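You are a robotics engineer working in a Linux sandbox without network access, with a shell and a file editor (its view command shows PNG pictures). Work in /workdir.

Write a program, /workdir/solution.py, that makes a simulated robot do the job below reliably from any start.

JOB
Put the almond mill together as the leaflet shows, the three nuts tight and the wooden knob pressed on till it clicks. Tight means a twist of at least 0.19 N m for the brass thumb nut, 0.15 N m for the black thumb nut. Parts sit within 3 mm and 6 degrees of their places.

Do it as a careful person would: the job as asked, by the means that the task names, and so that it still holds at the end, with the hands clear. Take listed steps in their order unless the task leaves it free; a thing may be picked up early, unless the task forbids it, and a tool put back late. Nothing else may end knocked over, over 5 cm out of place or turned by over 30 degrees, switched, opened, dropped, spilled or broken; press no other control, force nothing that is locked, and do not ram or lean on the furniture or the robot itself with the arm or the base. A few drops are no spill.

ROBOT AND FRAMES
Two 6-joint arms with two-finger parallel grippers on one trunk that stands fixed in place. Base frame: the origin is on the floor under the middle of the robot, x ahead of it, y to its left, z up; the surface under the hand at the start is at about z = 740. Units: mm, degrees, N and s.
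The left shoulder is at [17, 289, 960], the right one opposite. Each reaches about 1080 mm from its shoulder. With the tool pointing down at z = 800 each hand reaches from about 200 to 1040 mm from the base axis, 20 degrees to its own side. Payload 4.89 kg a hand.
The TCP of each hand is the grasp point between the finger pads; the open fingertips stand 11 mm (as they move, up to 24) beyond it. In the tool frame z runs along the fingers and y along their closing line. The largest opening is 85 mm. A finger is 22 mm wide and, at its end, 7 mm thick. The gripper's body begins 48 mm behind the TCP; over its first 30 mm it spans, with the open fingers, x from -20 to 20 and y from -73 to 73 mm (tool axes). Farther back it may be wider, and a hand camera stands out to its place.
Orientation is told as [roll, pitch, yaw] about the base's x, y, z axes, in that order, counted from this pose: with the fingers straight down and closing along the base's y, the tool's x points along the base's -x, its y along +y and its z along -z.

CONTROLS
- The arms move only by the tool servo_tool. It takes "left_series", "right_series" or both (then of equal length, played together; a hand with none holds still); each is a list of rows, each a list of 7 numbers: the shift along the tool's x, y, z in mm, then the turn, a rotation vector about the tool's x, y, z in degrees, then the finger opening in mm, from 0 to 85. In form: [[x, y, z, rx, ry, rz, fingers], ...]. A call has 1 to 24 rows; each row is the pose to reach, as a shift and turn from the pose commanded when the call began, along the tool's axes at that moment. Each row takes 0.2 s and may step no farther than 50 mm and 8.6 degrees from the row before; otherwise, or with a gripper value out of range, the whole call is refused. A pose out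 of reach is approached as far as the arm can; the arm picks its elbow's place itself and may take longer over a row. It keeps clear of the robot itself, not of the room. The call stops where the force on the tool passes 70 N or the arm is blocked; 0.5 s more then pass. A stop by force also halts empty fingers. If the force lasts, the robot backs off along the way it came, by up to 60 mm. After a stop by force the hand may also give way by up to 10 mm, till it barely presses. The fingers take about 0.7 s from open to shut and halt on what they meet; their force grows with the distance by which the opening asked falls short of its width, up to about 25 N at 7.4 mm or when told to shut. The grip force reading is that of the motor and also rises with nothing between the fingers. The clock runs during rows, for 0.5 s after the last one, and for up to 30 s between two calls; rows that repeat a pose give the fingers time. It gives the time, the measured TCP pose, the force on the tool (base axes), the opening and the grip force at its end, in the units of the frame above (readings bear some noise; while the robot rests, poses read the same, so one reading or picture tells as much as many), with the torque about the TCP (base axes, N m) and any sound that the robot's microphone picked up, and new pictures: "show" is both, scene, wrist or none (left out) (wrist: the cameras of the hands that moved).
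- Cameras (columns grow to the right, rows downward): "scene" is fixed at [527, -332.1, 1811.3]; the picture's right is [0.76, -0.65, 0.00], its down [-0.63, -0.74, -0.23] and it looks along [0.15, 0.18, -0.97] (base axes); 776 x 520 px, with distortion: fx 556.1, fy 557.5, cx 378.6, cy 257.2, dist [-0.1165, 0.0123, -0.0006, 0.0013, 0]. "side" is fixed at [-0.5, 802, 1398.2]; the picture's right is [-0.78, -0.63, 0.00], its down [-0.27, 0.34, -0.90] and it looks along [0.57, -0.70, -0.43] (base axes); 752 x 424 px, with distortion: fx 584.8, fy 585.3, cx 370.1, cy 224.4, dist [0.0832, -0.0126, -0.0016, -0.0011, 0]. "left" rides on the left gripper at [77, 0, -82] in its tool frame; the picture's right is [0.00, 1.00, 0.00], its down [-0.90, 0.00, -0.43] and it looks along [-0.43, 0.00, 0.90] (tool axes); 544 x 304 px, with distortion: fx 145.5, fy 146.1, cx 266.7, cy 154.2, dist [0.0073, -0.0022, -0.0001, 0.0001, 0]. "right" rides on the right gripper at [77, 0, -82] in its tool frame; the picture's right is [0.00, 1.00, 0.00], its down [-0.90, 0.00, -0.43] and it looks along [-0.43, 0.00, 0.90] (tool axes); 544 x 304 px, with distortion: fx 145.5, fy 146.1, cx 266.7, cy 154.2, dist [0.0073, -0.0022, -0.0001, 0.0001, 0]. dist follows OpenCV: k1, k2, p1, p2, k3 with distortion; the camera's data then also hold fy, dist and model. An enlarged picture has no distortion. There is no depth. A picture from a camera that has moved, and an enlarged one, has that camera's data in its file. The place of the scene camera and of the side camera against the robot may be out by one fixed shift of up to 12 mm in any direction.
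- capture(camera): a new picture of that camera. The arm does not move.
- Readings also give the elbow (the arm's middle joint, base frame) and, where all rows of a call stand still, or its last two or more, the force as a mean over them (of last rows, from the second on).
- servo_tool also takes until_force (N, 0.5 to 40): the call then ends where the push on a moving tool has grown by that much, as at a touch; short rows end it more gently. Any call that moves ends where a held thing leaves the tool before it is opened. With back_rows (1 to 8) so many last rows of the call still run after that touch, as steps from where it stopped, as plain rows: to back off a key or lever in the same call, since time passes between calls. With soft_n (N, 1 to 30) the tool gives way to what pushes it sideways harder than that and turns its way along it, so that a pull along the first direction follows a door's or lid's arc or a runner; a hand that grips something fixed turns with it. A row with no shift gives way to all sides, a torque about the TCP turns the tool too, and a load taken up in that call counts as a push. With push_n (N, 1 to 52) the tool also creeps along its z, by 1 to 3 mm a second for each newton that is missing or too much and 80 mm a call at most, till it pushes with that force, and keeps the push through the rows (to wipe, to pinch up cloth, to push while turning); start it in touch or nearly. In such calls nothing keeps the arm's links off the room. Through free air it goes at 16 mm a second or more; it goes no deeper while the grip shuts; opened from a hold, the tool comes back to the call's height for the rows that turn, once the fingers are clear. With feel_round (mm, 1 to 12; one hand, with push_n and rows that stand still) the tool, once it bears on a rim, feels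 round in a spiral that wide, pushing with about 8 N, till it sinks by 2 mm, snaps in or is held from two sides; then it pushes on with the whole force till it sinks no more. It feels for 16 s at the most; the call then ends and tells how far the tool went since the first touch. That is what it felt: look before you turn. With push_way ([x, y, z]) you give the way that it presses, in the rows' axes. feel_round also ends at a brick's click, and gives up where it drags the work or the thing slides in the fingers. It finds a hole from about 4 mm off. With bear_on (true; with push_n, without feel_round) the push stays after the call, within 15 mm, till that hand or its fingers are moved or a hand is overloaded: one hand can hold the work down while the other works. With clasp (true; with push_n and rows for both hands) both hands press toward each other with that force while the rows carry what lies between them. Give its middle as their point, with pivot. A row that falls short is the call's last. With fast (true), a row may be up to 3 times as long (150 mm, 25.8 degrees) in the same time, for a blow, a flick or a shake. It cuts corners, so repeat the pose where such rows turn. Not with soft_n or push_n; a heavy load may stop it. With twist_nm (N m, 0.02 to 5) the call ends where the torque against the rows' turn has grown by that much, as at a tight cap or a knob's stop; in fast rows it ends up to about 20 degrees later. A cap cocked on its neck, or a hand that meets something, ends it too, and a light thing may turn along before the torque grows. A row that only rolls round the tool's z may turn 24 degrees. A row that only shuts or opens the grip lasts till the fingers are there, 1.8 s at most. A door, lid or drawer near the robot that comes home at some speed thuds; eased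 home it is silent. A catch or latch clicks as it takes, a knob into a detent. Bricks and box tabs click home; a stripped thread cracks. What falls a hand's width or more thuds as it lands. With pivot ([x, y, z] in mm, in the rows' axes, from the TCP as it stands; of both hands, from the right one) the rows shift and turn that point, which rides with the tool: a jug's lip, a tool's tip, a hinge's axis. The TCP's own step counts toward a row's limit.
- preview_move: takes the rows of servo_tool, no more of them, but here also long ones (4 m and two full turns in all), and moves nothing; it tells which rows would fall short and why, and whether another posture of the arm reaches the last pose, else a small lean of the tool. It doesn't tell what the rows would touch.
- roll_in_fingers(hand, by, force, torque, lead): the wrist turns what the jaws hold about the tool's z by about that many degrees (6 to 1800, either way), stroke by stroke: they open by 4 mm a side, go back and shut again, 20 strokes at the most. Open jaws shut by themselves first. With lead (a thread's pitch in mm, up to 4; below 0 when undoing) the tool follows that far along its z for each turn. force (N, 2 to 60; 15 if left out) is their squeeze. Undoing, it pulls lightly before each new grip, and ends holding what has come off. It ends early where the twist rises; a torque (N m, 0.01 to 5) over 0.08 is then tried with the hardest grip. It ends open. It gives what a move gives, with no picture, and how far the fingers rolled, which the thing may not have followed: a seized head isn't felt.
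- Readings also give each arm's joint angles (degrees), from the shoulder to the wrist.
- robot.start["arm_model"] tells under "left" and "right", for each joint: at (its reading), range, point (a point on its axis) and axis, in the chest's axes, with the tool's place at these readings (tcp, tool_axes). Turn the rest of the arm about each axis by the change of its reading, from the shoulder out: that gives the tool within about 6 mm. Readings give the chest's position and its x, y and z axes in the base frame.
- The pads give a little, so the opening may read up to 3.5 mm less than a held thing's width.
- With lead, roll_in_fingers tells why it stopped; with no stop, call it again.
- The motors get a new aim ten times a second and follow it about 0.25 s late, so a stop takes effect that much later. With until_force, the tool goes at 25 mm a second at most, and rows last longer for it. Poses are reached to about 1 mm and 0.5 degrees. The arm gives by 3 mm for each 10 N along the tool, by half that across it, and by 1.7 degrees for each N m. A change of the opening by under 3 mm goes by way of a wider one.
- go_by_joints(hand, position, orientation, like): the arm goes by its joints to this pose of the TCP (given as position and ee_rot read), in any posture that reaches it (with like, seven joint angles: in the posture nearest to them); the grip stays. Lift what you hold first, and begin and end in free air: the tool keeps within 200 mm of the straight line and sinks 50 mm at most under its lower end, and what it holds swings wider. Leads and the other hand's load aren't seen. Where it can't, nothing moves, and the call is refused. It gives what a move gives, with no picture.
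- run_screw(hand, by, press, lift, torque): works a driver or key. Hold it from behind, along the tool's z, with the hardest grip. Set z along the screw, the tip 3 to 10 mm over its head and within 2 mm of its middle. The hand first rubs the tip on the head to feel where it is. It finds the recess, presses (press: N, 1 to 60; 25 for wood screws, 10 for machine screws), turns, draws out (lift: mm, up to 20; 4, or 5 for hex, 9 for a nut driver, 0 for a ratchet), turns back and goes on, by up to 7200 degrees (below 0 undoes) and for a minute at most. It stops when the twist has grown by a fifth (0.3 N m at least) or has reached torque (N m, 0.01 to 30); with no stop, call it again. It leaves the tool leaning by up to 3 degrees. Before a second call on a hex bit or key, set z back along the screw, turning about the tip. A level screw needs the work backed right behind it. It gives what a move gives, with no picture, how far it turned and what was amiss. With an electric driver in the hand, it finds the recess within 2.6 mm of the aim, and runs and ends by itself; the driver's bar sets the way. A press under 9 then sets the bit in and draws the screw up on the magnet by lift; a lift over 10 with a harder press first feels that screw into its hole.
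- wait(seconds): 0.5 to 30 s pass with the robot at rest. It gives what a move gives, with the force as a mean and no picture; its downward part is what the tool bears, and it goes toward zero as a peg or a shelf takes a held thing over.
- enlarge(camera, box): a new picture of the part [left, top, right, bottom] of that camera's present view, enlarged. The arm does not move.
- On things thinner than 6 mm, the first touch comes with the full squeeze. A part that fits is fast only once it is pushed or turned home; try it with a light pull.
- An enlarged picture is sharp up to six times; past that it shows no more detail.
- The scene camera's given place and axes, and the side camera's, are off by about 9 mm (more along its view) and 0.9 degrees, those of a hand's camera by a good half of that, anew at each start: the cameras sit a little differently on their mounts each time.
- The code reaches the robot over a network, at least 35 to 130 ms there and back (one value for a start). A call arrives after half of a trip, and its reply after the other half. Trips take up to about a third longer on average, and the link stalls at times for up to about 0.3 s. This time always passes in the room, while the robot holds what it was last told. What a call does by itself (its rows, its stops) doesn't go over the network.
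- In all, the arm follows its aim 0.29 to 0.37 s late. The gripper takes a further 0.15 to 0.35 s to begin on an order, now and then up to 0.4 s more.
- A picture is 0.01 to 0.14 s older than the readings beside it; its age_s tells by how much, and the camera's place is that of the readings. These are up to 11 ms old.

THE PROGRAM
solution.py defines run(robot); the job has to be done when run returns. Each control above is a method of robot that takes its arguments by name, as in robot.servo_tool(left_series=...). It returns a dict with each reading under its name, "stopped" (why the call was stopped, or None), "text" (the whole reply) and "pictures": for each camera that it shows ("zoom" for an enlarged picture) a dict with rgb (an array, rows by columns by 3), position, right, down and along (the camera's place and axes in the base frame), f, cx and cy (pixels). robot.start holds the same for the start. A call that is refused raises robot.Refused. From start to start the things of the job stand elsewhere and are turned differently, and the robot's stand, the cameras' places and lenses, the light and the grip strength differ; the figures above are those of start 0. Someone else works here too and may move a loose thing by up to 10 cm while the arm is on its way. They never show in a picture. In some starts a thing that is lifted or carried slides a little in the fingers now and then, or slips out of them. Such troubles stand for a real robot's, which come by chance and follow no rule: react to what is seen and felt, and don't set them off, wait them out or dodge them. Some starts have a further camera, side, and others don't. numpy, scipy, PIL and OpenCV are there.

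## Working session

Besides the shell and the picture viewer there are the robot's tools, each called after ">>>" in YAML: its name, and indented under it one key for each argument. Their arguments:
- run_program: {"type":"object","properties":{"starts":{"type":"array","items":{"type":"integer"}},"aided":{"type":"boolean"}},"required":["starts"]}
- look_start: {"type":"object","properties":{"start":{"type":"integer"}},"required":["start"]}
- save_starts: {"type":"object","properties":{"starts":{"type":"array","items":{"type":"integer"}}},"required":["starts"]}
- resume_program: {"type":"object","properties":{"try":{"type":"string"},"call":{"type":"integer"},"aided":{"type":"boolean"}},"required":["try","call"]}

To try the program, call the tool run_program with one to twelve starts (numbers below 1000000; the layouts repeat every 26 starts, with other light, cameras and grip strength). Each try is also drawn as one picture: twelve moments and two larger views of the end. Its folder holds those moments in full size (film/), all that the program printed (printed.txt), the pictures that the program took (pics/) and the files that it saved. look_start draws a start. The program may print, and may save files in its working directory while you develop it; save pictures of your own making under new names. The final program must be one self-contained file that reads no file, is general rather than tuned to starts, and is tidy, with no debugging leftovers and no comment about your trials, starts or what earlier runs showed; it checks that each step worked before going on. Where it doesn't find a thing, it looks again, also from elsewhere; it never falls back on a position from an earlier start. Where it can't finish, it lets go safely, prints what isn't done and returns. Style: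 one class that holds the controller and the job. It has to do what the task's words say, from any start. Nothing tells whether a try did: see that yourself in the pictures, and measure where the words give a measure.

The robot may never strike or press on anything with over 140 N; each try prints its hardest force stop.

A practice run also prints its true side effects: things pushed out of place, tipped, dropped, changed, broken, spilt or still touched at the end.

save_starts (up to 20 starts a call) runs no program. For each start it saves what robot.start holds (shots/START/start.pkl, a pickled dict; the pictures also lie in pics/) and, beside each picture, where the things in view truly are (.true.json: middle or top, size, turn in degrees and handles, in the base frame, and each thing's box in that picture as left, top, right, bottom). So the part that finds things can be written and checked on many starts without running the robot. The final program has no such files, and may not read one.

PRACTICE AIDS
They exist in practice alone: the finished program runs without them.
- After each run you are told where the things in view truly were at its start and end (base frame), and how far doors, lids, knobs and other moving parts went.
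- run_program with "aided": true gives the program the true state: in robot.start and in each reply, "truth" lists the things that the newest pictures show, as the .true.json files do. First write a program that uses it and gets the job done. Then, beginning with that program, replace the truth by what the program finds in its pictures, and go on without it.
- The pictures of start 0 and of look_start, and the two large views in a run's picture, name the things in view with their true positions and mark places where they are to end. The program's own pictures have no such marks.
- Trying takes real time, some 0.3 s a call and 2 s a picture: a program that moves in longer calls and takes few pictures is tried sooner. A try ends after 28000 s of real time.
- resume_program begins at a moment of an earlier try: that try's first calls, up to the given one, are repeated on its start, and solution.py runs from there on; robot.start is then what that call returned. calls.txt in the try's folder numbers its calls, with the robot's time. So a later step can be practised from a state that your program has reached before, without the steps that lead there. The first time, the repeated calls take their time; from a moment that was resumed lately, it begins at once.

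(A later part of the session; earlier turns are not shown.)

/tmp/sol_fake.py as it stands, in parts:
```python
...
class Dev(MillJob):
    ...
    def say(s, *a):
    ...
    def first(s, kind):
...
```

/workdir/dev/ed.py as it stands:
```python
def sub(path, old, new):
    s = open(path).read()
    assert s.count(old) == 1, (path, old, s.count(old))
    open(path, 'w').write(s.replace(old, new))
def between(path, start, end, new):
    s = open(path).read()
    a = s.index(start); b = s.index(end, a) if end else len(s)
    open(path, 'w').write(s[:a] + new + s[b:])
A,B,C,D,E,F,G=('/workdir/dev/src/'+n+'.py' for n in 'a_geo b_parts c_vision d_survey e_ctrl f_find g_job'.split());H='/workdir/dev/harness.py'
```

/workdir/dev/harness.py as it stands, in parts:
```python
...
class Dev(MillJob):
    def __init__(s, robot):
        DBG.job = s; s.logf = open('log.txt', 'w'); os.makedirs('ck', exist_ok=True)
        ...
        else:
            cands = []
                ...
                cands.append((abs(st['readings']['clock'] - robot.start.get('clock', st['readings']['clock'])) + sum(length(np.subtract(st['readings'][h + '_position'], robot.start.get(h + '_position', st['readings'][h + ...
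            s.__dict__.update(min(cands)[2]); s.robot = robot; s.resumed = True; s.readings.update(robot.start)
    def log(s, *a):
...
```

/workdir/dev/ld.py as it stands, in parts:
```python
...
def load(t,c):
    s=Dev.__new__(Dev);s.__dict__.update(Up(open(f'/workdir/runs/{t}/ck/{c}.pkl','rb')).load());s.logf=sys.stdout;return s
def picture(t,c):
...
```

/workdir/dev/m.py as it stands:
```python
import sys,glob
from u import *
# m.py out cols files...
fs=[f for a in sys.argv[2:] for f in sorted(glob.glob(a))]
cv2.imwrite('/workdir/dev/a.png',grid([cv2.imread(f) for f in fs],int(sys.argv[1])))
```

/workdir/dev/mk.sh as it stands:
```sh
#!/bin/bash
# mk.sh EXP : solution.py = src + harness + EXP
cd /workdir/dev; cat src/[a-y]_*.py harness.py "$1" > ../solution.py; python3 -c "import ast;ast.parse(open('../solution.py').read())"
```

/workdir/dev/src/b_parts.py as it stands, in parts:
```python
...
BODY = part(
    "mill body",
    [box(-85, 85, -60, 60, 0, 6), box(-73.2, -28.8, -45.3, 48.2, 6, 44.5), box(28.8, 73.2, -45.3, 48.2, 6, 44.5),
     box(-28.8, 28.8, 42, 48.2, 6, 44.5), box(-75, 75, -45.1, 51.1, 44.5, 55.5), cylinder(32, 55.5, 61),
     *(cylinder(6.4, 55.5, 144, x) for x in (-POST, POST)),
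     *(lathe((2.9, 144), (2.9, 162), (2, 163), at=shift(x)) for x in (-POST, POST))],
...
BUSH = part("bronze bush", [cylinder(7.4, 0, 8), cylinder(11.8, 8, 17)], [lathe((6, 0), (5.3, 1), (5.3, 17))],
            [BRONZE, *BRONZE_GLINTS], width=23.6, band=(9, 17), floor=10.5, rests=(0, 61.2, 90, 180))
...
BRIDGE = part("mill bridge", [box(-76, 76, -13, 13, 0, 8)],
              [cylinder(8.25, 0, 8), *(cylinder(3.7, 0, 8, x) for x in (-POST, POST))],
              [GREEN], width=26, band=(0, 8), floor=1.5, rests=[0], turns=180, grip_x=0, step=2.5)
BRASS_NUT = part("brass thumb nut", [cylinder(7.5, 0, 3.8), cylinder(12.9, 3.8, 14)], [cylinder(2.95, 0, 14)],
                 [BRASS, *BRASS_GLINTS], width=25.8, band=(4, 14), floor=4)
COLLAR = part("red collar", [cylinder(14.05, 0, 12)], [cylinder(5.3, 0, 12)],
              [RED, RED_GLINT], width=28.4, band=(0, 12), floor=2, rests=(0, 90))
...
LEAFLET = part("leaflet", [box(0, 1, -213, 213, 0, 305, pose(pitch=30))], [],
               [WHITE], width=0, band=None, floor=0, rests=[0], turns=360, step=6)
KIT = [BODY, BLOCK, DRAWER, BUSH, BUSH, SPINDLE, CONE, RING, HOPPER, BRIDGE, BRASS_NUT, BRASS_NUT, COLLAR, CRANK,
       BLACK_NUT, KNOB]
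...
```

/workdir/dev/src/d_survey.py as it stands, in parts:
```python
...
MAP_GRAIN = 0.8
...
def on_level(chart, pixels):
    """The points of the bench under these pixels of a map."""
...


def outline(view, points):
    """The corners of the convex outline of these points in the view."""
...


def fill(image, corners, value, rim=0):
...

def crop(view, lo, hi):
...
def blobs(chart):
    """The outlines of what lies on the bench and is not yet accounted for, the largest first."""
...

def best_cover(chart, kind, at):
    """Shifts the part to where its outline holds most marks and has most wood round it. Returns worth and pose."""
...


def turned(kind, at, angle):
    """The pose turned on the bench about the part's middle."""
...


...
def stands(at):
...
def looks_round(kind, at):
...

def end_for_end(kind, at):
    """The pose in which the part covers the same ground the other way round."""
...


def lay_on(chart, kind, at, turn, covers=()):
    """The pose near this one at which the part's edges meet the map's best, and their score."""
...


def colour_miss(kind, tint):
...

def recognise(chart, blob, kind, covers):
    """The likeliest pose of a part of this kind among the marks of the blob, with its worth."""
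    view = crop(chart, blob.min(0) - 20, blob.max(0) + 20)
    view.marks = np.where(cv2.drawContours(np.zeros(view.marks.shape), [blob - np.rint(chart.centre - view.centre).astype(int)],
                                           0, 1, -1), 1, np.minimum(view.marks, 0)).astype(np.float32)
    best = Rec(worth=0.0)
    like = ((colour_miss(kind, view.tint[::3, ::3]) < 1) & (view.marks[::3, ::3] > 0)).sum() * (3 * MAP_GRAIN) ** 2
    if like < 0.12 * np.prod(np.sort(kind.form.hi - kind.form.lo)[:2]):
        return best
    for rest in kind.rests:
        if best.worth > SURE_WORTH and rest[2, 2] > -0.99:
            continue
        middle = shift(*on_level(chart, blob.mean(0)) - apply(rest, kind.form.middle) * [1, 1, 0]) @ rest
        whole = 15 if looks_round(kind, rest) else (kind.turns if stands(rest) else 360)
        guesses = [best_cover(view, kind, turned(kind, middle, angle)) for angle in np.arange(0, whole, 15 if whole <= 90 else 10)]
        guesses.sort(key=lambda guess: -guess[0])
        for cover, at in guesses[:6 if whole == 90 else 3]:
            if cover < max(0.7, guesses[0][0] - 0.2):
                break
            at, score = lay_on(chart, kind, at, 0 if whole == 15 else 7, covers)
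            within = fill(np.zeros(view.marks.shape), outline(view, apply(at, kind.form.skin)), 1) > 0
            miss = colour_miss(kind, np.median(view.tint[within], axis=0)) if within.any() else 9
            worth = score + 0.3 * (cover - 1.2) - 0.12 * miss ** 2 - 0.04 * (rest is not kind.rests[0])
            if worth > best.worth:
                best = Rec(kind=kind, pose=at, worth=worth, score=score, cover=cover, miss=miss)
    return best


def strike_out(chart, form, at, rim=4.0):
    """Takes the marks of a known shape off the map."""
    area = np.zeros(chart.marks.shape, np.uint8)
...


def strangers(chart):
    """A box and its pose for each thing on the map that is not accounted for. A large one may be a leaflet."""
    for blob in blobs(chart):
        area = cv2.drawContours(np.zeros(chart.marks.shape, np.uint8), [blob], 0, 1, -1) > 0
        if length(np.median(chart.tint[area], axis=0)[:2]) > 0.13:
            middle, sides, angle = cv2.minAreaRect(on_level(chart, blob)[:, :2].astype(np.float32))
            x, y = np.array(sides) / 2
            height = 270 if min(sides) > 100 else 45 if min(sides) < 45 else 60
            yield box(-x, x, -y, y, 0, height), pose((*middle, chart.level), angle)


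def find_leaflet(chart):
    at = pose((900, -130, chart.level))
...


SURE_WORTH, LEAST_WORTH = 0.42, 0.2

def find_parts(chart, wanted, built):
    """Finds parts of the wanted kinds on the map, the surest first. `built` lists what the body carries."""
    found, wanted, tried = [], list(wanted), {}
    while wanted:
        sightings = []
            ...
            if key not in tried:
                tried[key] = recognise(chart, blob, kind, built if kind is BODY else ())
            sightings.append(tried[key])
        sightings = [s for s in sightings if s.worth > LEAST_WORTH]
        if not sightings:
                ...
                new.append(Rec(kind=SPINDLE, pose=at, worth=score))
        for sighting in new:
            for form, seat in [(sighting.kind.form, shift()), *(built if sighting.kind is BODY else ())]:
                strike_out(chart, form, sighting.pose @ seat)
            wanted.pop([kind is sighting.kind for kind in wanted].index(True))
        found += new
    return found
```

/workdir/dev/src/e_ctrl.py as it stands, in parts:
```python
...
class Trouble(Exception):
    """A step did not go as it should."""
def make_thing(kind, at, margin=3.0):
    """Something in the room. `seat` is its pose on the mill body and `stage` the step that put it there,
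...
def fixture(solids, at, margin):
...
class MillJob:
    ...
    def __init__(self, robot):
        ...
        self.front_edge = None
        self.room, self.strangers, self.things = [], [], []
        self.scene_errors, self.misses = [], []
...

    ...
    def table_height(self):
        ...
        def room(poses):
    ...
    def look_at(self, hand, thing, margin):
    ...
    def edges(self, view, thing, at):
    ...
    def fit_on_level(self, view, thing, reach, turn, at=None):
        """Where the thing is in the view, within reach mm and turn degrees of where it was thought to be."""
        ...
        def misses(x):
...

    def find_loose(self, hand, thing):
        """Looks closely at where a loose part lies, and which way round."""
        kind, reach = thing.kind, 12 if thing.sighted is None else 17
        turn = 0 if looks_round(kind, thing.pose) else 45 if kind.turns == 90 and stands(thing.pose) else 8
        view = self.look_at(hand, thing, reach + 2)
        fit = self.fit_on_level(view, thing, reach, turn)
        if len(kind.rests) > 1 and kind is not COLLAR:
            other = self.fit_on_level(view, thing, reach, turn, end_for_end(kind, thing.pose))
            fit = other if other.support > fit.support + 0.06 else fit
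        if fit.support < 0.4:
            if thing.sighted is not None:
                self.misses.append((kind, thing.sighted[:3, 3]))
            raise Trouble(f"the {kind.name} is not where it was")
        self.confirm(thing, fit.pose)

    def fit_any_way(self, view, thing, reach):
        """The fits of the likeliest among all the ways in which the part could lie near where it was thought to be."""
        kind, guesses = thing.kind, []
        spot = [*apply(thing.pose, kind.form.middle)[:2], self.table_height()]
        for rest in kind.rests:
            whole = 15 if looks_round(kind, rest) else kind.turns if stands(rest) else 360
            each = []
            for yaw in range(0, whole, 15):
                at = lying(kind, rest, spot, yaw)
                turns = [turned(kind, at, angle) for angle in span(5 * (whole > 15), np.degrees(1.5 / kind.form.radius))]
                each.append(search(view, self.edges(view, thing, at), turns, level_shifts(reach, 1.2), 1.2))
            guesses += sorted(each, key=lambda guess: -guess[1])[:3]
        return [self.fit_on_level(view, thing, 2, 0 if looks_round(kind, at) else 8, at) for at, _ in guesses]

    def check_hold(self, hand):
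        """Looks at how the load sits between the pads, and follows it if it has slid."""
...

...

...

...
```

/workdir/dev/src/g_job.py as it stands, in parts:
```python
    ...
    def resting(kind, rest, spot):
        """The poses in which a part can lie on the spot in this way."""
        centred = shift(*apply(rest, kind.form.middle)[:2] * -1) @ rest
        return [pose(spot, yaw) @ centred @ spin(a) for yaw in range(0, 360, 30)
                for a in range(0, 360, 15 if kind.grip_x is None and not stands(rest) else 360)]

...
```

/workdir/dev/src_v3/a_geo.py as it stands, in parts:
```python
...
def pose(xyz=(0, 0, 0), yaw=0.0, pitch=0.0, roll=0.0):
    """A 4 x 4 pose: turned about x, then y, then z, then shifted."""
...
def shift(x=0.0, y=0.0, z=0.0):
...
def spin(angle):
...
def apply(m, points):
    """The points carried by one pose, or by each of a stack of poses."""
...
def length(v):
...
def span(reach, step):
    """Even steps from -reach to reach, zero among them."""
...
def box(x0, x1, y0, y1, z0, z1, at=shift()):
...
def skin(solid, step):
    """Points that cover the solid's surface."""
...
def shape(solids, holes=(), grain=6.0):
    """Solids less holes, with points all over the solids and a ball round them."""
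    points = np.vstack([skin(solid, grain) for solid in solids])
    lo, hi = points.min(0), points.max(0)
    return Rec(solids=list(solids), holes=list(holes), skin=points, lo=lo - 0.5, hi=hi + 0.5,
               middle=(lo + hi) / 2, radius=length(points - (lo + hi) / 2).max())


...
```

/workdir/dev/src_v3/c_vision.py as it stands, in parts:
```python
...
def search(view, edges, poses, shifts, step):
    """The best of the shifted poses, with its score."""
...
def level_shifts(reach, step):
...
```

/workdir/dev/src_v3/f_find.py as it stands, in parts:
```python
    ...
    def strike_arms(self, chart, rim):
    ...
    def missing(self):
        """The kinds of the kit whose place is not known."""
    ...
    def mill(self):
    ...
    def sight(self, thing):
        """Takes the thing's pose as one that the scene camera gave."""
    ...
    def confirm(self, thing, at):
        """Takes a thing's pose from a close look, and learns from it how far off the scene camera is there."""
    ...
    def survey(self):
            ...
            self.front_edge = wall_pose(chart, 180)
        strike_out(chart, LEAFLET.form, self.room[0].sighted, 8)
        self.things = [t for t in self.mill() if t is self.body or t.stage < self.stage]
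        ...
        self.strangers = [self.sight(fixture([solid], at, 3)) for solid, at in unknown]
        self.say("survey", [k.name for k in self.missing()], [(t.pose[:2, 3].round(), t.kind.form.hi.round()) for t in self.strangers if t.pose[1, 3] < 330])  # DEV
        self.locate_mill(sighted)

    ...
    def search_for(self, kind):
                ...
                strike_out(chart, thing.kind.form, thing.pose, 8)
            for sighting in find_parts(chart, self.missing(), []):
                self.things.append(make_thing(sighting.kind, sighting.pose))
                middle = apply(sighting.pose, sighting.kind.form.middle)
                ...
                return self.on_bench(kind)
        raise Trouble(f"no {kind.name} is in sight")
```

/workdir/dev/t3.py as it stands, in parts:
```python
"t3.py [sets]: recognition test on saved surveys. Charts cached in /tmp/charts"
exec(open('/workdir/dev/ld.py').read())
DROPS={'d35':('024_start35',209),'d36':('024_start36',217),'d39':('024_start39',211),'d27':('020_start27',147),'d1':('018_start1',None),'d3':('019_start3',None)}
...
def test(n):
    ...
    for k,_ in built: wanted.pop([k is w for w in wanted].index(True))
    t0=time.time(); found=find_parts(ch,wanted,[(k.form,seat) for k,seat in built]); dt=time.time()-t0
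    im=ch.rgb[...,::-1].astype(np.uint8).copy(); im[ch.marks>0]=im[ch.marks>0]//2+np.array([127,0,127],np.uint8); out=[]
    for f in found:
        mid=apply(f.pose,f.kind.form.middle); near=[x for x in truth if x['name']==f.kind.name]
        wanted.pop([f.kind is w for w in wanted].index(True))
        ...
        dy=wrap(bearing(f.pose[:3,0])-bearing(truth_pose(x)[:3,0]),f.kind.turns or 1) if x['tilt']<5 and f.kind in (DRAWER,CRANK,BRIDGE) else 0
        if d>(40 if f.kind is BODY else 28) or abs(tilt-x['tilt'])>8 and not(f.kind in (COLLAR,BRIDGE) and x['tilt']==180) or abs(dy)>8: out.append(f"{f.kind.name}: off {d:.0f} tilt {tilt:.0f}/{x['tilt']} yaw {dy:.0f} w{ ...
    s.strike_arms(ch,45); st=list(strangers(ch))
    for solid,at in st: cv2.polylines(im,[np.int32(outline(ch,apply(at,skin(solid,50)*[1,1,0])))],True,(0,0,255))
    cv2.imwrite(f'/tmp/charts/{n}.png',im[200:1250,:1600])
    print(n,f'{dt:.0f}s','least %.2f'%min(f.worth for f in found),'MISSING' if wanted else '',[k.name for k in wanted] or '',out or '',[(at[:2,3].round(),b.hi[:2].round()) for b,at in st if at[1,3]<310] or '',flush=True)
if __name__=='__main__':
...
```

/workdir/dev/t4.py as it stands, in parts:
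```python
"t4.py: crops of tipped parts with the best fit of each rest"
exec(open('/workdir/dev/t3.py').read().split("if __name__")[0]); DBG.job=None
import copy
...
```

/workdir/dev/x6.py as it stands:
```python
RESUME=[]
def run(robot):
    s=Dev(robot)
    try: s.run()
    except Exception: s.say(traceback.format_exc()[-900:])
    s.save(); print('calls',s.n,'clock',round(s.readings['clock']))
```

```bash
cd /workdir/dev; export OMP_NUM_THREADS=1; cat > /tmp/e.py <<'EOF'
import sys; sys.path.insert(0,'/workdir/dev')
from ed import *
sub(A,'''    points = np.vstack([skin(solid, grain) for solid in solids])
    lo, hi = points.min(0), points.max(0)
    return Rec(solids=list(solids), holes=list(holes), skin=points, lo=lo - 0.5, hi=hi + 0.5,
''','''    skins = [skin(solid, grain) for solid in solids]
    points = np.vstack(skins)
    lo, hi = points.min(0), points.max(0)
    return Rec(solids=list(solids), holes=list(holes), skins=skins, skin=points, lo=lo - 0.5, hi=hi + 0.5,
''')
between(D,'def best_cover','def turned','''def silhouette(view, form, at):
    return [outline(view, apply(at, points)) for points in form.skins]


def fill_all(size, outlines, rim=0):
    image = np.zeros(size, np.float32)
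    for corners in outlines:
        fill(image, corners, 1, rim)
    return image


def stencil(size, outlines, rim):
    """Weights that add up the marks within the outlines and the bare wood round them."""
    inner = fill_all(size, outlines)
    ring = fill_all(size, outlines, rim) - inner
    return inner / max(inner.sum(), 1) - ring / max(ring.sum(), 1) / 2


def best_cover(chart, kind, at):
    """Shifts the part to where its outline holds most marks and has most wood round it. Returns worth and pose."""
    outlines = [corners / 3 for corners in silhouette(chart, kind.form, at)]
    corner = np.floor(np.vstack(outlines).min(0)) - 4
    size = (np.ceil(np.vstack(outlines).max(0) - corner).astype(int) + 4)[::-1]
    pad = size // 2
    marks = np.pad(cv2.blur(chart.marks, (3, 3))[::3, ::3], np.c_[pad + 1, pad + 1])
    weights = stencil(size, [corners - corner for corners in outlines], 3)
    _, worth, _, where = cv2.minMaxLoc(cv2.matchTemplate(marks, weights, cv2.TM_CCORR))
    right, down = 3 * MAP_GRAIN * (where - corner - pad[::-1] - 1) * (1 - kind.form.middle[2] / (chart.f * MAP_GRAIN))
    return worth, shift(-down, -right) @ at


''')
between(D,'def end_for_end','def lay_on','')
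between(D,'def recognise','def strike_out','''def recognise(chart, blob, kind, covers):
    """The likeliest pose of a part of this kind among the marks of the blob, with its worth."""
    view = crop(chart, blob.min(0) - 20, blob.max(0) + 20)
    area = cv2.drawContours(np.zeros(view.marks.shape), [blob - np.rint(chart.centre - view.centre).astype(int)], 0, 1, -1)
    view.marks = np.where(area, 1, np.minimum(view.marks, 0)).astype(np.float32)
    best = Rec(worth=0.0)
    like = ((colour_miss(kind, view.tint[::3, ::3]) < 1) & (view.marks[::3, ::3] > 0)).sum() * (3 * MAP_GRAIN) ** 2
    if like < 0.12 * np.prod(np.sort(kind.form.hi - kind.form.lo)[:2]):
        return best
    for rest in kind.rests:
        if best.worth > SURE_WORTH and rest[2, 2] > -0.99:
            continue
        yaws = headings(kind, rest, 15 if stands(rest) and kind.turns == 90 else 10)
        guesses = [best_cover(view, kind, lying(kind, rest, on_level(chart, blob.mean(0)), yaw)) for yaw in yaws]
        guesses.sort(key=lambda guess: -guess[0])
        for cover, at in guesses[:6 if len(guesses) == 6 else 3]:
            if cover < max(0.7, guesses[0][0] - 0.2):
                break
            at, score = lay_on(chart, kind, at, 7 * (len(guesses) > 1), covers)
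            weights = stencil(view.marks.shape, silhouette(view, kind.form, at), 9)
            if weights.max() > 0:
                miss = colour_miss(kind, np.median(view.tint[weights > 0], axis=0))
                cover = (weights * view.marks).sum()
                worth = score + 0.3 * (cover - 1.2) - 0.12 * miss ** 2 - 0.04 * (rest is not kind.rests[0])
                if worth > best.worth:
                    best = Rec(kind=kind, pose=at, worth=worth, score=score, cover=cover, miss=miss)
    return best


''')
sub(D,'def lay_on','''def headings(kind, rest, step):
    """The turns on the bench that make a part in this rest look different."""
    return [0] if looks_round(kind, rest) else range(0, kind.turns if stands(rest) else 360, step)


def lay_on''')
sub(D,'''def find_parts(chart, wanted, built):
    """Finds parts of the wanted kinds on the map, the surest first. `built` lists what the body carries."""
''','''def find_parts(chart, wanted, built, doubt):
    """Finds parts of the wanted kinds on the map, the surest first.

    `built` lists what the body carries, and doubt(kind, pose) tells what speaks against a sighting.
    """
''')
sub(D,'''                tried[key] = recognise(chart, blob, kind, built if kind is BODY else ())
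''','''                tried[key] = recognise(chart, blob, kind, built if kind is BODY else ())
                tried[key].worth -= tried[key].worth and doubt(kind, tried[key].pose)
''')
between(E,'    def find_loose','    def check_hold','''    def find_loose(self, hand, thing):
        """Looks closely at where a loose part lies, and which way round."""
        kind, reach = thing.kind, 12 if thing.sighted is None else 17
        turn = 0 if looks_round(kind, thing.pose) else 45 if kind.turns == 90 and stands(thing.pose) else 8
        view = self.look_at(hand, thing, reach + 2)
        fit = self.fit_on_level(view, thing, reach, turn)
        if thing.sighted is not None or fit.support < 0.6:
            other = self.fit_any_way(view, thing, max(reach, 0.4 * kind.form.radius))
            fit = other if other.support > max(0.5, fit.support + 0.06) else fit
        if fit.support < 0.4:
            if thing.sighted is not None:
                self.misses.append((kind, thing.sighted[:3, 3]))
            raise Trouble(f"the {kind.name} is not where it was")
        self.confirm(thing, fit.pose)

    def fit_any_way(self, view, thing, reach):
        """The best fit among all the ways in which the part could lie near where it was thought to be."""
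        kind, guesses = thing.kind, []
        spot = [*apply(thing.pose, kind.form.middle)[:2], self.table_height()]
        for rest in kind.rests:
            turn = 0 if looks_round(kind, rest) else 5
            each = []
            for at in (lying(kind, rest, spot, yaw) for yaw in headings(kind, rest, 15)):
                turns = [turned(kind, at, angle) for angle in span(turn, np.degrees(1.5 / kind.form.radius))]
                each.append(search(view, self.edges(view, thing, at), turns, level_shifts(reach, 1.2), 1.2))
            guesses += [(at, 1.6 * turn) for at, _ in sorted(each, key=lambda guess: -guess[1])[:3]]
        return max((self.fit_on_level(view, thing, 2, turn, at) for at, turn in guesses), key=lambda fit: fit.support)

''')
sub(G,'''        centred = shift(*apply(rest, kind.form.middle)[:2] * -1) @ rest
        return [pose(spot, yaw) @ centred @ spin(a) for yaw in range(0, 360, 30)
''','''        return [lying(kind, rest, spot, yaw) @ spin(a) for yaw in range(0, 360, 30)
''')
EOF
python3 /tmp/e.py; grep -n "end_for_end" src/*
cat > /tmp/e.py <<'EOF'
import sys; sys.path.insert(0,'/workdir/dev')
from ed import *
T='/workdir/dev/t3.py'
sub(T,"found=find_parts(ch,wanted,[(k.form,seat) for k,seat in built]); dt","found=find_parts(ch,wanted,[(k.form,seat) for k,seat in built],lambda k,at:0); dt")
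sub(T,"    for f in found:\n        mid=apply(f.pose,f.kind.form.middle); near","    def miss(f):\n        mid=apply(f.pose,f.kind.form.middle); return min([mid[:2]-x['centre'][:2] for x in truth if x['name']==f.kind.name],key=length,default=np.zeros(2))\n    err=np.median([miss(f) for f in found],axis=0) if len(found)>3 else miss(found[0])\n    for f in found:\n        mid=apply(f.pose,f.kind.form.middle)-[*err,0]; near")
sub(T,"d>(40 if f.kind is BODY else 28)","d>14")
sub(T,"f.kind in (COLLAR,BRIDGE) and x['tilt']==180","f.kind in (COLLAR,BRIDGE,BRASS_NUT,BUSH) and x['tilt']==180")
sub(T,"'least %.2f'%min(f.worth for f in found)","'least %.2f %s'%min((f.worth,f.kind.name) for f in found)")
EOF
python3 /tmp/e.py; ./mk.sh x6.py; time python3 t3.py d f 2>&1 | cut -c1-430
```

```text
d36 14s least 0.32 mill spindle   ['black thumb nut: off 634 tilt 0/90 yaw 0 w0.42', 'grinding cone: off 413 tilt 90/112 yaw 0 w0.39', 'wooden knob: off 4 tilt 134/83 yaw 0 w0.33'] [(array([ 627., -131.]), array([13., 14.]))]
d35 16s least 0.27 bronze bush   ['black thumb nut: off 790 tilt 0/90 yaw 0 w0.43', 'bronze bush: off 6 tilt 0/90 yaw 0 w0.30', 'bronze bush: off 5 tilt 0/60 yaw 0 w0.27'] [(array([ 589., -294.]), array([15., 12.]))]
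d39 14s least 0.28 wooden knob   ['black thumb nut: off 571 tilt 0/90 yaw 0 w0.44'] [(array([ 787., -206.]), array([16., 13.]))]
d27 12s least 0.31 grinding cone   ['grinding cone: off 337 tilt 90/112 yaw 0 w0.31'] 
d3 4s least 0.39 mill body    
d1 9s least 0.38 grinding ring    
f26 16s least 0.35 mill spindle    
f27 22s least 0.42 mill spindle    
f28 17s least 0.43 mill spindle    
f30 12s least 0.27 mill spindle    
f31 15s least 0.31 mill spindle    
f32 21s least 0.36 mill spindle    [(array([586.,  76.]), array([ 4., 40.]))]
f34 14s least 0.46 mill spindle    
f35 15s least 0.29 mill spindle    
f42 19s least 0.32 mill spindle    
f36 13s least 0.28 mill spindle    
f37 13s least 0.26 mill spindle    
f39 13s least 0.32 mill spindle    
real	2m35.143s
user	4m51.092s
sys	0m2.915s
```

```bash
cd /workdir/dev; export OMP_NUM_THREADS=1; cat > /tmp/e.py <<'EOF'
import sys; sys.path.insert(0,'/workdir/dev')
from ed import *
sub(D,'''def find_parts(chart, wanted, built, doubt):
    """Finds parts of the wanted kinds on the map, the surest first.

    `built` lists what the body carries, and doubt(kind, pose) tells what speaks against a sighting.
    """
''','''def find_parts(chart, wanted, built=(), misses=()):
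    """Finds parts of the wanted kinds on the map, the surest first.

    `built` lists what the body carries, and `misses` the kinds and places of sightings that have proved wrong.
    """
    def likely(s):
        return s.worth > LEAST_WORTH and not any(s.kind is kind and length(s.pose[:3, 3] - place) < 6 for kind, place in misses)

''')
sub(D,'''                tried[key].worth -= tried[key].worth and doubt(kind, tried[key].pose)
''','')
sub(D,"[s for s in sightings if s.worth > LEAST_WORTH]","list(filter(likely, sightings))")
sub(D,'''        for sighting in new:
            for form, seat in [(sighting.kind.form, shift()), *(built if sighting.kind is BODY else ())]:
                strike_out(chart, form, sighting.pose @ seat)
            wanted.pop([kind is sighting.kind for kind in wanted].index(True))
        found += new
    return found
''','''        for sighting in new:
            strike(sighting, 4)
            wanted.pop([kind is sighting.kind for kind in wanted].index(True))
        found += new
    for sighting in found:
        strike(sighting, 12)
    return found
''')
sub(D,'''    found, wanted, tried = [], list(wanted), {}
''','''    def strike(s, rim):
        for form, seat in [(s.kind.form, shift()), *(built if s.kind is BODY else ())]:
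            strike_out(chart, form, s.pose @ seat, rim)

    found, wanted, tried = [], list(wanted), {}
''')
between(D,'def strangers','def find_leaflet','''def strangers(chart):
    """A box and its pose for each thing on the map that is not accounted for. A large one may be a leaflet."""
    shadow = (length(chart.tint[..., :2]) < 0.15) & (chart.tint[..., 2] > -0.9)
    for blob in blobs(Rec(marks=chart.marks * ~shadow)):
        middle, sides, angle = cv2.minAreaRect(on_level(chart, blob)[:, :2].astype(np.float32))
        x, y = np.array(sides) / 2
        if min(sides) > 10:
            height = 270 if min(sides) > 100 else 45 if min(sides) < 45 else 60
            yield box(-x, x, -y, y, 0, height), pose((*middle, chart.level), angle)


''')
between(F,"        strike_out(chart, LEAFLET.form, self.room[0].sighted, 8)","        self.say(\"survey\"",'''        for thing in [self.room[0], *self.foreign]:
            strike_out(chart, thing.kind.form, thing.sighted, 8)
        self.things = [t for t in self.mill() if t is self.body or t.stage < self.stage]
        carried = [(t.kind.form, t.seat) for t in self.things if t is not self.body] + self.placing
        found = find_parts(chart, self.missing() + [BODY] * bool(self.body), carried, self.misses)
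        self.things += [self.sight(make_thing(s.kind, s.pose)) for s in found if s.kind is not BODY]
        sighted = next((s.pose for s in found if s.kind is BODY), None)
        if sighted is None and self.body:
            for thing in self.mill():
                strike_out(chart, thing.kind.form, thing.pose, 45)
        self.strike_arms(chart, 45)
        self.strangers = self.foreign + [self.sight(fixture([solid], at, 3)) for solid, at in strangers(chart)]
        if len(found) == len(KIT) and not self.foreign:
            self.foreign = [t for t in self.strangers if t.kind.form.hi[2] < 100]
''')
sub(F,'''            for sighting in find_parts(chart, self.missing(), []):
''','''            for thing in self.foreign:
                strike_out(chart, thing.kind.form, thing.pose, 15)
            for sighting in find_parts(chart, self.missing()):
''')
sub(F,'''        raise Trouble(f"no {kind.name} is in sight")''','''        self.foreign = []
        raise Trouble(f"no {kind.name} is in sight")''')
sub(E,"self.room, self.strangers, self.things = [], [], []","self.room, self.strangers, self.foreign, self.things = [], [], [], []")
T='/workdir/dev/t3.py'
sub(T,",lambda k,at:0); dt","); dt")
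sub(T,"    t0=time.time(); found","    if n[0]=='d' and os.path.exists(f'/tmp/charts/f{n[1:]}.st'):\n        for b,at in pickle.load(open(f'/tmp/charts/f{n[1:]}.st','rb')):\n            if b.hi[2]<100: strike_out(ch,shape([b],grain=500),at,8)\n    t0=time.time(); found")
sub(T,"st=list(strangers(ch))","st=list(strangers(ch)); pickle.dump(st,open(f'/tmp/charts/{n}.st','wb'))")
sub(H,"s.__dict__.update(min(cands)[2]);","s.foreign = []; s.__dict__.update(min(cands)[2]);")
sub('/workdir/dev/ld.py',"s=Dev.__new__(Dev);s.__dict__","s=Dev.__new__(Dev);s.foreign=[];s.__dict__")
EOF
python3 /tmp/e.py; ./mk.sh x6.py; time python3 t3.py f27 f35 f36 f39 f32 f42 2>&1 | cut -c1-430;  python3 t3.py d 2>&1 | cut -c1-430; python3 m.py 2 /tmp/charts/f36.png /tmp/charts/d36.png
```

```text
f35 18s least 0.29 mill spindle    
f27 20s least 0.42 mill spindle    
f36 14s least 0.28 mill spindle    
f39 14s least 0.32 mill spindle    
f42 21s least 0.32 mill spindle    
f32 25s least 0.36 mill spindle    
d36 14s least 0.29 grinding cone   ['wooden knob: off 5 tilt 134/83 yaw 0 w0.33'] 
d35 15s least 0.27 bronze bush   ['bronze bush: off 7 tilt 0/90 yaw 0 w0.30', 'bronze bush: off 5 tilt 0/60 yaw 0 w0.27'] 
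d39 13s least 0.28 wooden knob    
d27 13s least 0.28 grinding cone    
d3 5s least 0.39 mill body    
d1 7s least 0.38 grinding ring    
real	1m4.676s
user	2m4.027s
sys	0m1.655s
```

View /tmp/charts/f36.png

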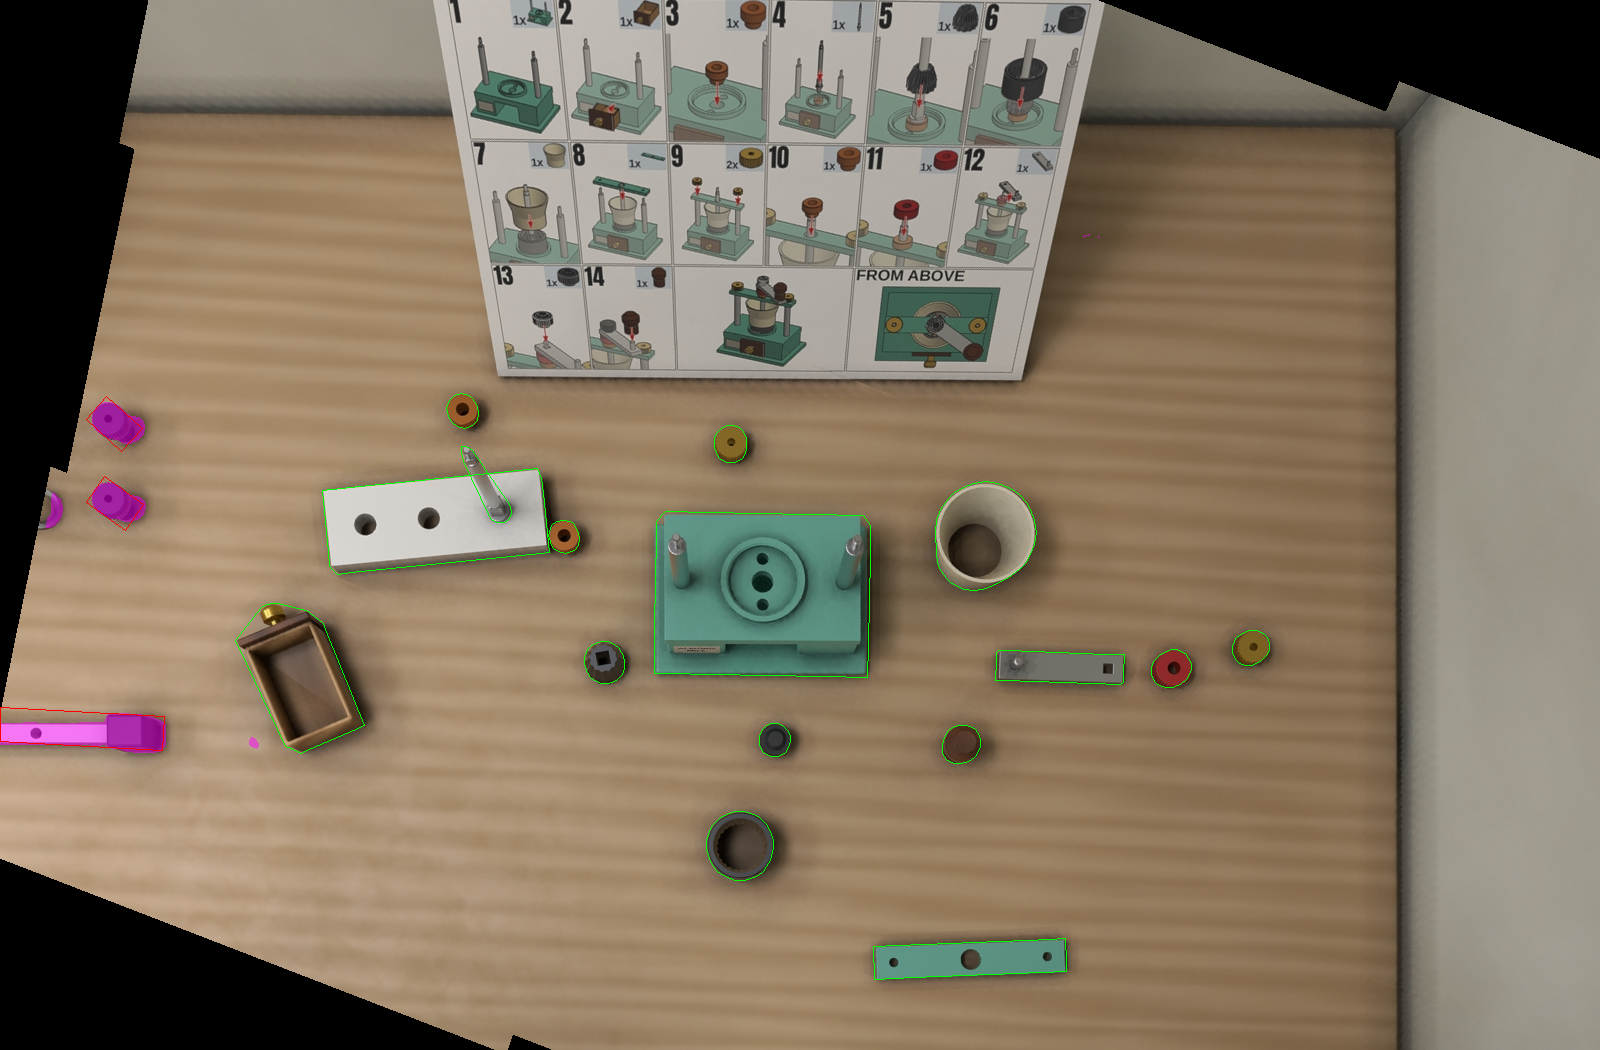

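```bash
cd /workdir/dev; grep -H "left on mill" ../runs/*/log.txt | cut -c1-200; grep -H "  slid" ../runs/019*/log.txt ../runs/02*/log.txt | cut -c1-170; cat tr.py
```

```text
../runs/017_start0/log.txt:  left on mill flour drawer [-36.62   0.14   0.06  -0.24   0.77  -0.03] 0.56 262
../runs/017_start0/log.txt:  left on mill flour drawer [-35.44   0.62   0.15  -0.44  -0.1   -0.44] 0.6 255
../runs/017_start0/log.txt:  left on mill flour drawer [-36.12   1.34  -0.07   0.63   0.48   0.32] 0.58 260
../runs/017_start12/log.txt:  left on mill flour drawer [-35.06   0.65   0.03  -0.2   -0.15   0.8 ] 0.7 259
../runs/017_start12/log.txt:  left on mill flour drawer [-34.8   -0.14   0.23  -0.84   0.16  -0.01] 0.59 259
../runs/017_start12/log.txt:  left on mill flour drawer [-35.18   1.11   0.08   0.09  -0.15  -0.06] 0.66 259
../runs/017_start12/log.txt:  left on mill flour drawer [-35.49   2.27   0.3    0.24  -0.18  -1.29] 0.64 262
../runs/017_start4/log.txt:  left on mill flour drawer [-34.55  -0.23   0.13  -0.16   0.11   0.73] 0.67 260
../runs/017_start4/log.txt:  left on mill flour drawer [-34.68  -0.39   0.03  -0.12   0.08   0.44] 0.67 257
../runs/017_start4/log.txt:  left on mill flour drawer [-34.88  -0.84   0.26  -0.32  -0.56   0.56] 0.67 257
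../runs/017_start4/log.txt:  left on mill flour drawer [-35.53  -0.42   0.39  -0.33  -0.18   0.96] 0.68 260
../runs/020_start27/log.txt:  left on mill grinding cone [-0.54  1.74 -3.76 -0.3  -0.4  -5.59] 0.53 113
../runs/020_start28/log.txt:  left on mill brass thumb nut [-0.64 -0.03 -1.27  0.04  0.07  0.01] 0.73 114
../runs/020_start28/log.txt:  left on mill brass thumb nut [-0.1   1.01 -1.84 -0.3  -0.2  -0.02] 0.71 113
../runs/019_start7/log.txt:  slid brass thumb nut 279 [-1.69 -0.02 -1.42  0.    6.4   0.  ] 0.29 0.51
../runs/019_start7/log.txt:  slid mill crank 503 [ 0.81 -1.55  0.87 -0.99 -1.83  1.68] 0.4 0.54
../runs/020_start28/log.txt:  slid brass thumb nut 40 [-1.42  0.03  1.41 -0.01  3.52 -0.  ] 0.3 0.52
../runs/020_start28/log.txt:  slid flour drawer 53 [-1.57 -0.04  1.72  0.02 -2.53 -0.12] 0.55 0.67
../runs/020_start28/log.txt:  slid flour drawer 57 [ 0.93 -0.   -1.58  0.02  3.36 -0.09] 0.66 0.77
../runs/020_start28/log.txt:  slid brass thumb nut 275 [-1.64 -0.01 -1.56  0.    6.54  0.  ] 0.39 0.55
../runs/020_start28/log.txt:  slid brass thumb nut 420 [-2.74  0.    6.25  0.   -5.98 -0.  ] 0.22 0.61
../runs/020_start28/log.txt:  slid bronze bush 601 [-1.44 -0.03  1.    0.02  2.55  0.  ] 0.55 0.87
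../runs/020_start30/log.txt:  slid brass thumb nut 262 [-1.64  0.02 -1.33 -0.    6.71 -0.  ] 0.35 0.55
../runs/020_start30/log.txt:  slid mill crank 432 [-1.36  0.04  1.22 -0.01  2.41 -0.18] 0.78 0.92
../runs/020_start31/log.txt:  slid brass thumb nut 255 [-2.39 -0.01 -0.04  0.01  4.59  0.  ] 0.25 0.49
../runs/020_start31/log.txt:  slid brass thumb nut 311 [-2.95 -0.03  0.7   0.01  2.22  0.  ] 0.18 0.54
../runs/020_start34/log.txt:  slid flour drawer 109 [ 0.44 -0.03 -1.15 -0.    3.34  0.17] 0.67 0.89
../runs/020_start34/log.txt:  slid grinding cone 193 [-2.57 -0.    2.17  0.01  3.88  0.  ] 0.46 0.72
../runs/020_start34/log.txt:  slid brass thumb nut 306 [-6.09  0.01  6.94 -0.   -2.7   0.  ] 0.38 0.55
../runs/020_start34/log.txt:  slid brass thumb nut 309 [ 3.31  0.02 -5.51 -0.01  4.38 -0.  ] 0.37 0.51
../runs/020_start34/log.txt:  slid brass thumb nut 362 [-2.35 -0.    0.84 -0.    2.72 -0.  ] 0.31 0.58
../runs/024_start35/log.txt:  slid brass thumb nut 127 [-2.23 -0.03  2.33  0.01  0.54 -0.  ] 0.38 0.55
../runs/024_start35/log.txt:  slid brass thumb nut 139 [-1.31 -0.01  3.4   0.01 -3.99 -0.  ] 0.32 0.56
../runs/024_start36/log.txt:  slid brass thumb nut 130 [-4.51 -0.    0.77 -0.    8.51 -0.  ] 0.34 0.53
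../runs/024_start36/log.txt:  slid brass thumb nut 143 [-2.4  -0.02 -0.51  0.01  5.77  0.  ] 0.27 0.48
../runs/024_start36/log.txt:  slid grinding cone 209 [-2.16 -0.02  2.49 -0.    0.03 -0.35] 0.35 0.52
../runs/024_start37/log.txt:  slid grinding cone 128 [-3.11  0.05  2.83 -0.01 -0.19 -1.22] 0.34 0.54
../runs/024_start37/log.txt:  slid brass thumb nut 153 [-5.53 -0.01  5.32  0.01  0.03  0.  ] 0.35 0.48
../runs/024_start37/log.txt:  slid brass thumb nut 165 [-1.92  0.01  2.02 -0.   -1.49  0.  ] 0.08 0.61
../runs/024_start39/log.txt:  slid brass thumb nut 115 [-2.67 -0.02  1.31  0.01  3.88  0.  ] 0.3 0.53
"tr.py TRY name [name]: truth over time, printed when it changes"
exec(open('/workdir/dev/ld.py').read())
t=sys.argv[1];names=sys.argv[2:];last={}
for c in sorted(int(os.path.basename(f)[:-4]) for f in glob.glob(f'/workdir/runs/{t}/ck/*.pkl')):
    s=load(t,c)
    for n in names:
        v=[(tuple(x['centre']),x['yaw'],x['tilt']) for x in s.readings.get('truth') or [] if n in x['name']]
        if v and v!=last.get(n): print(c,'st',s.stage,n,v);last[n]=v
```

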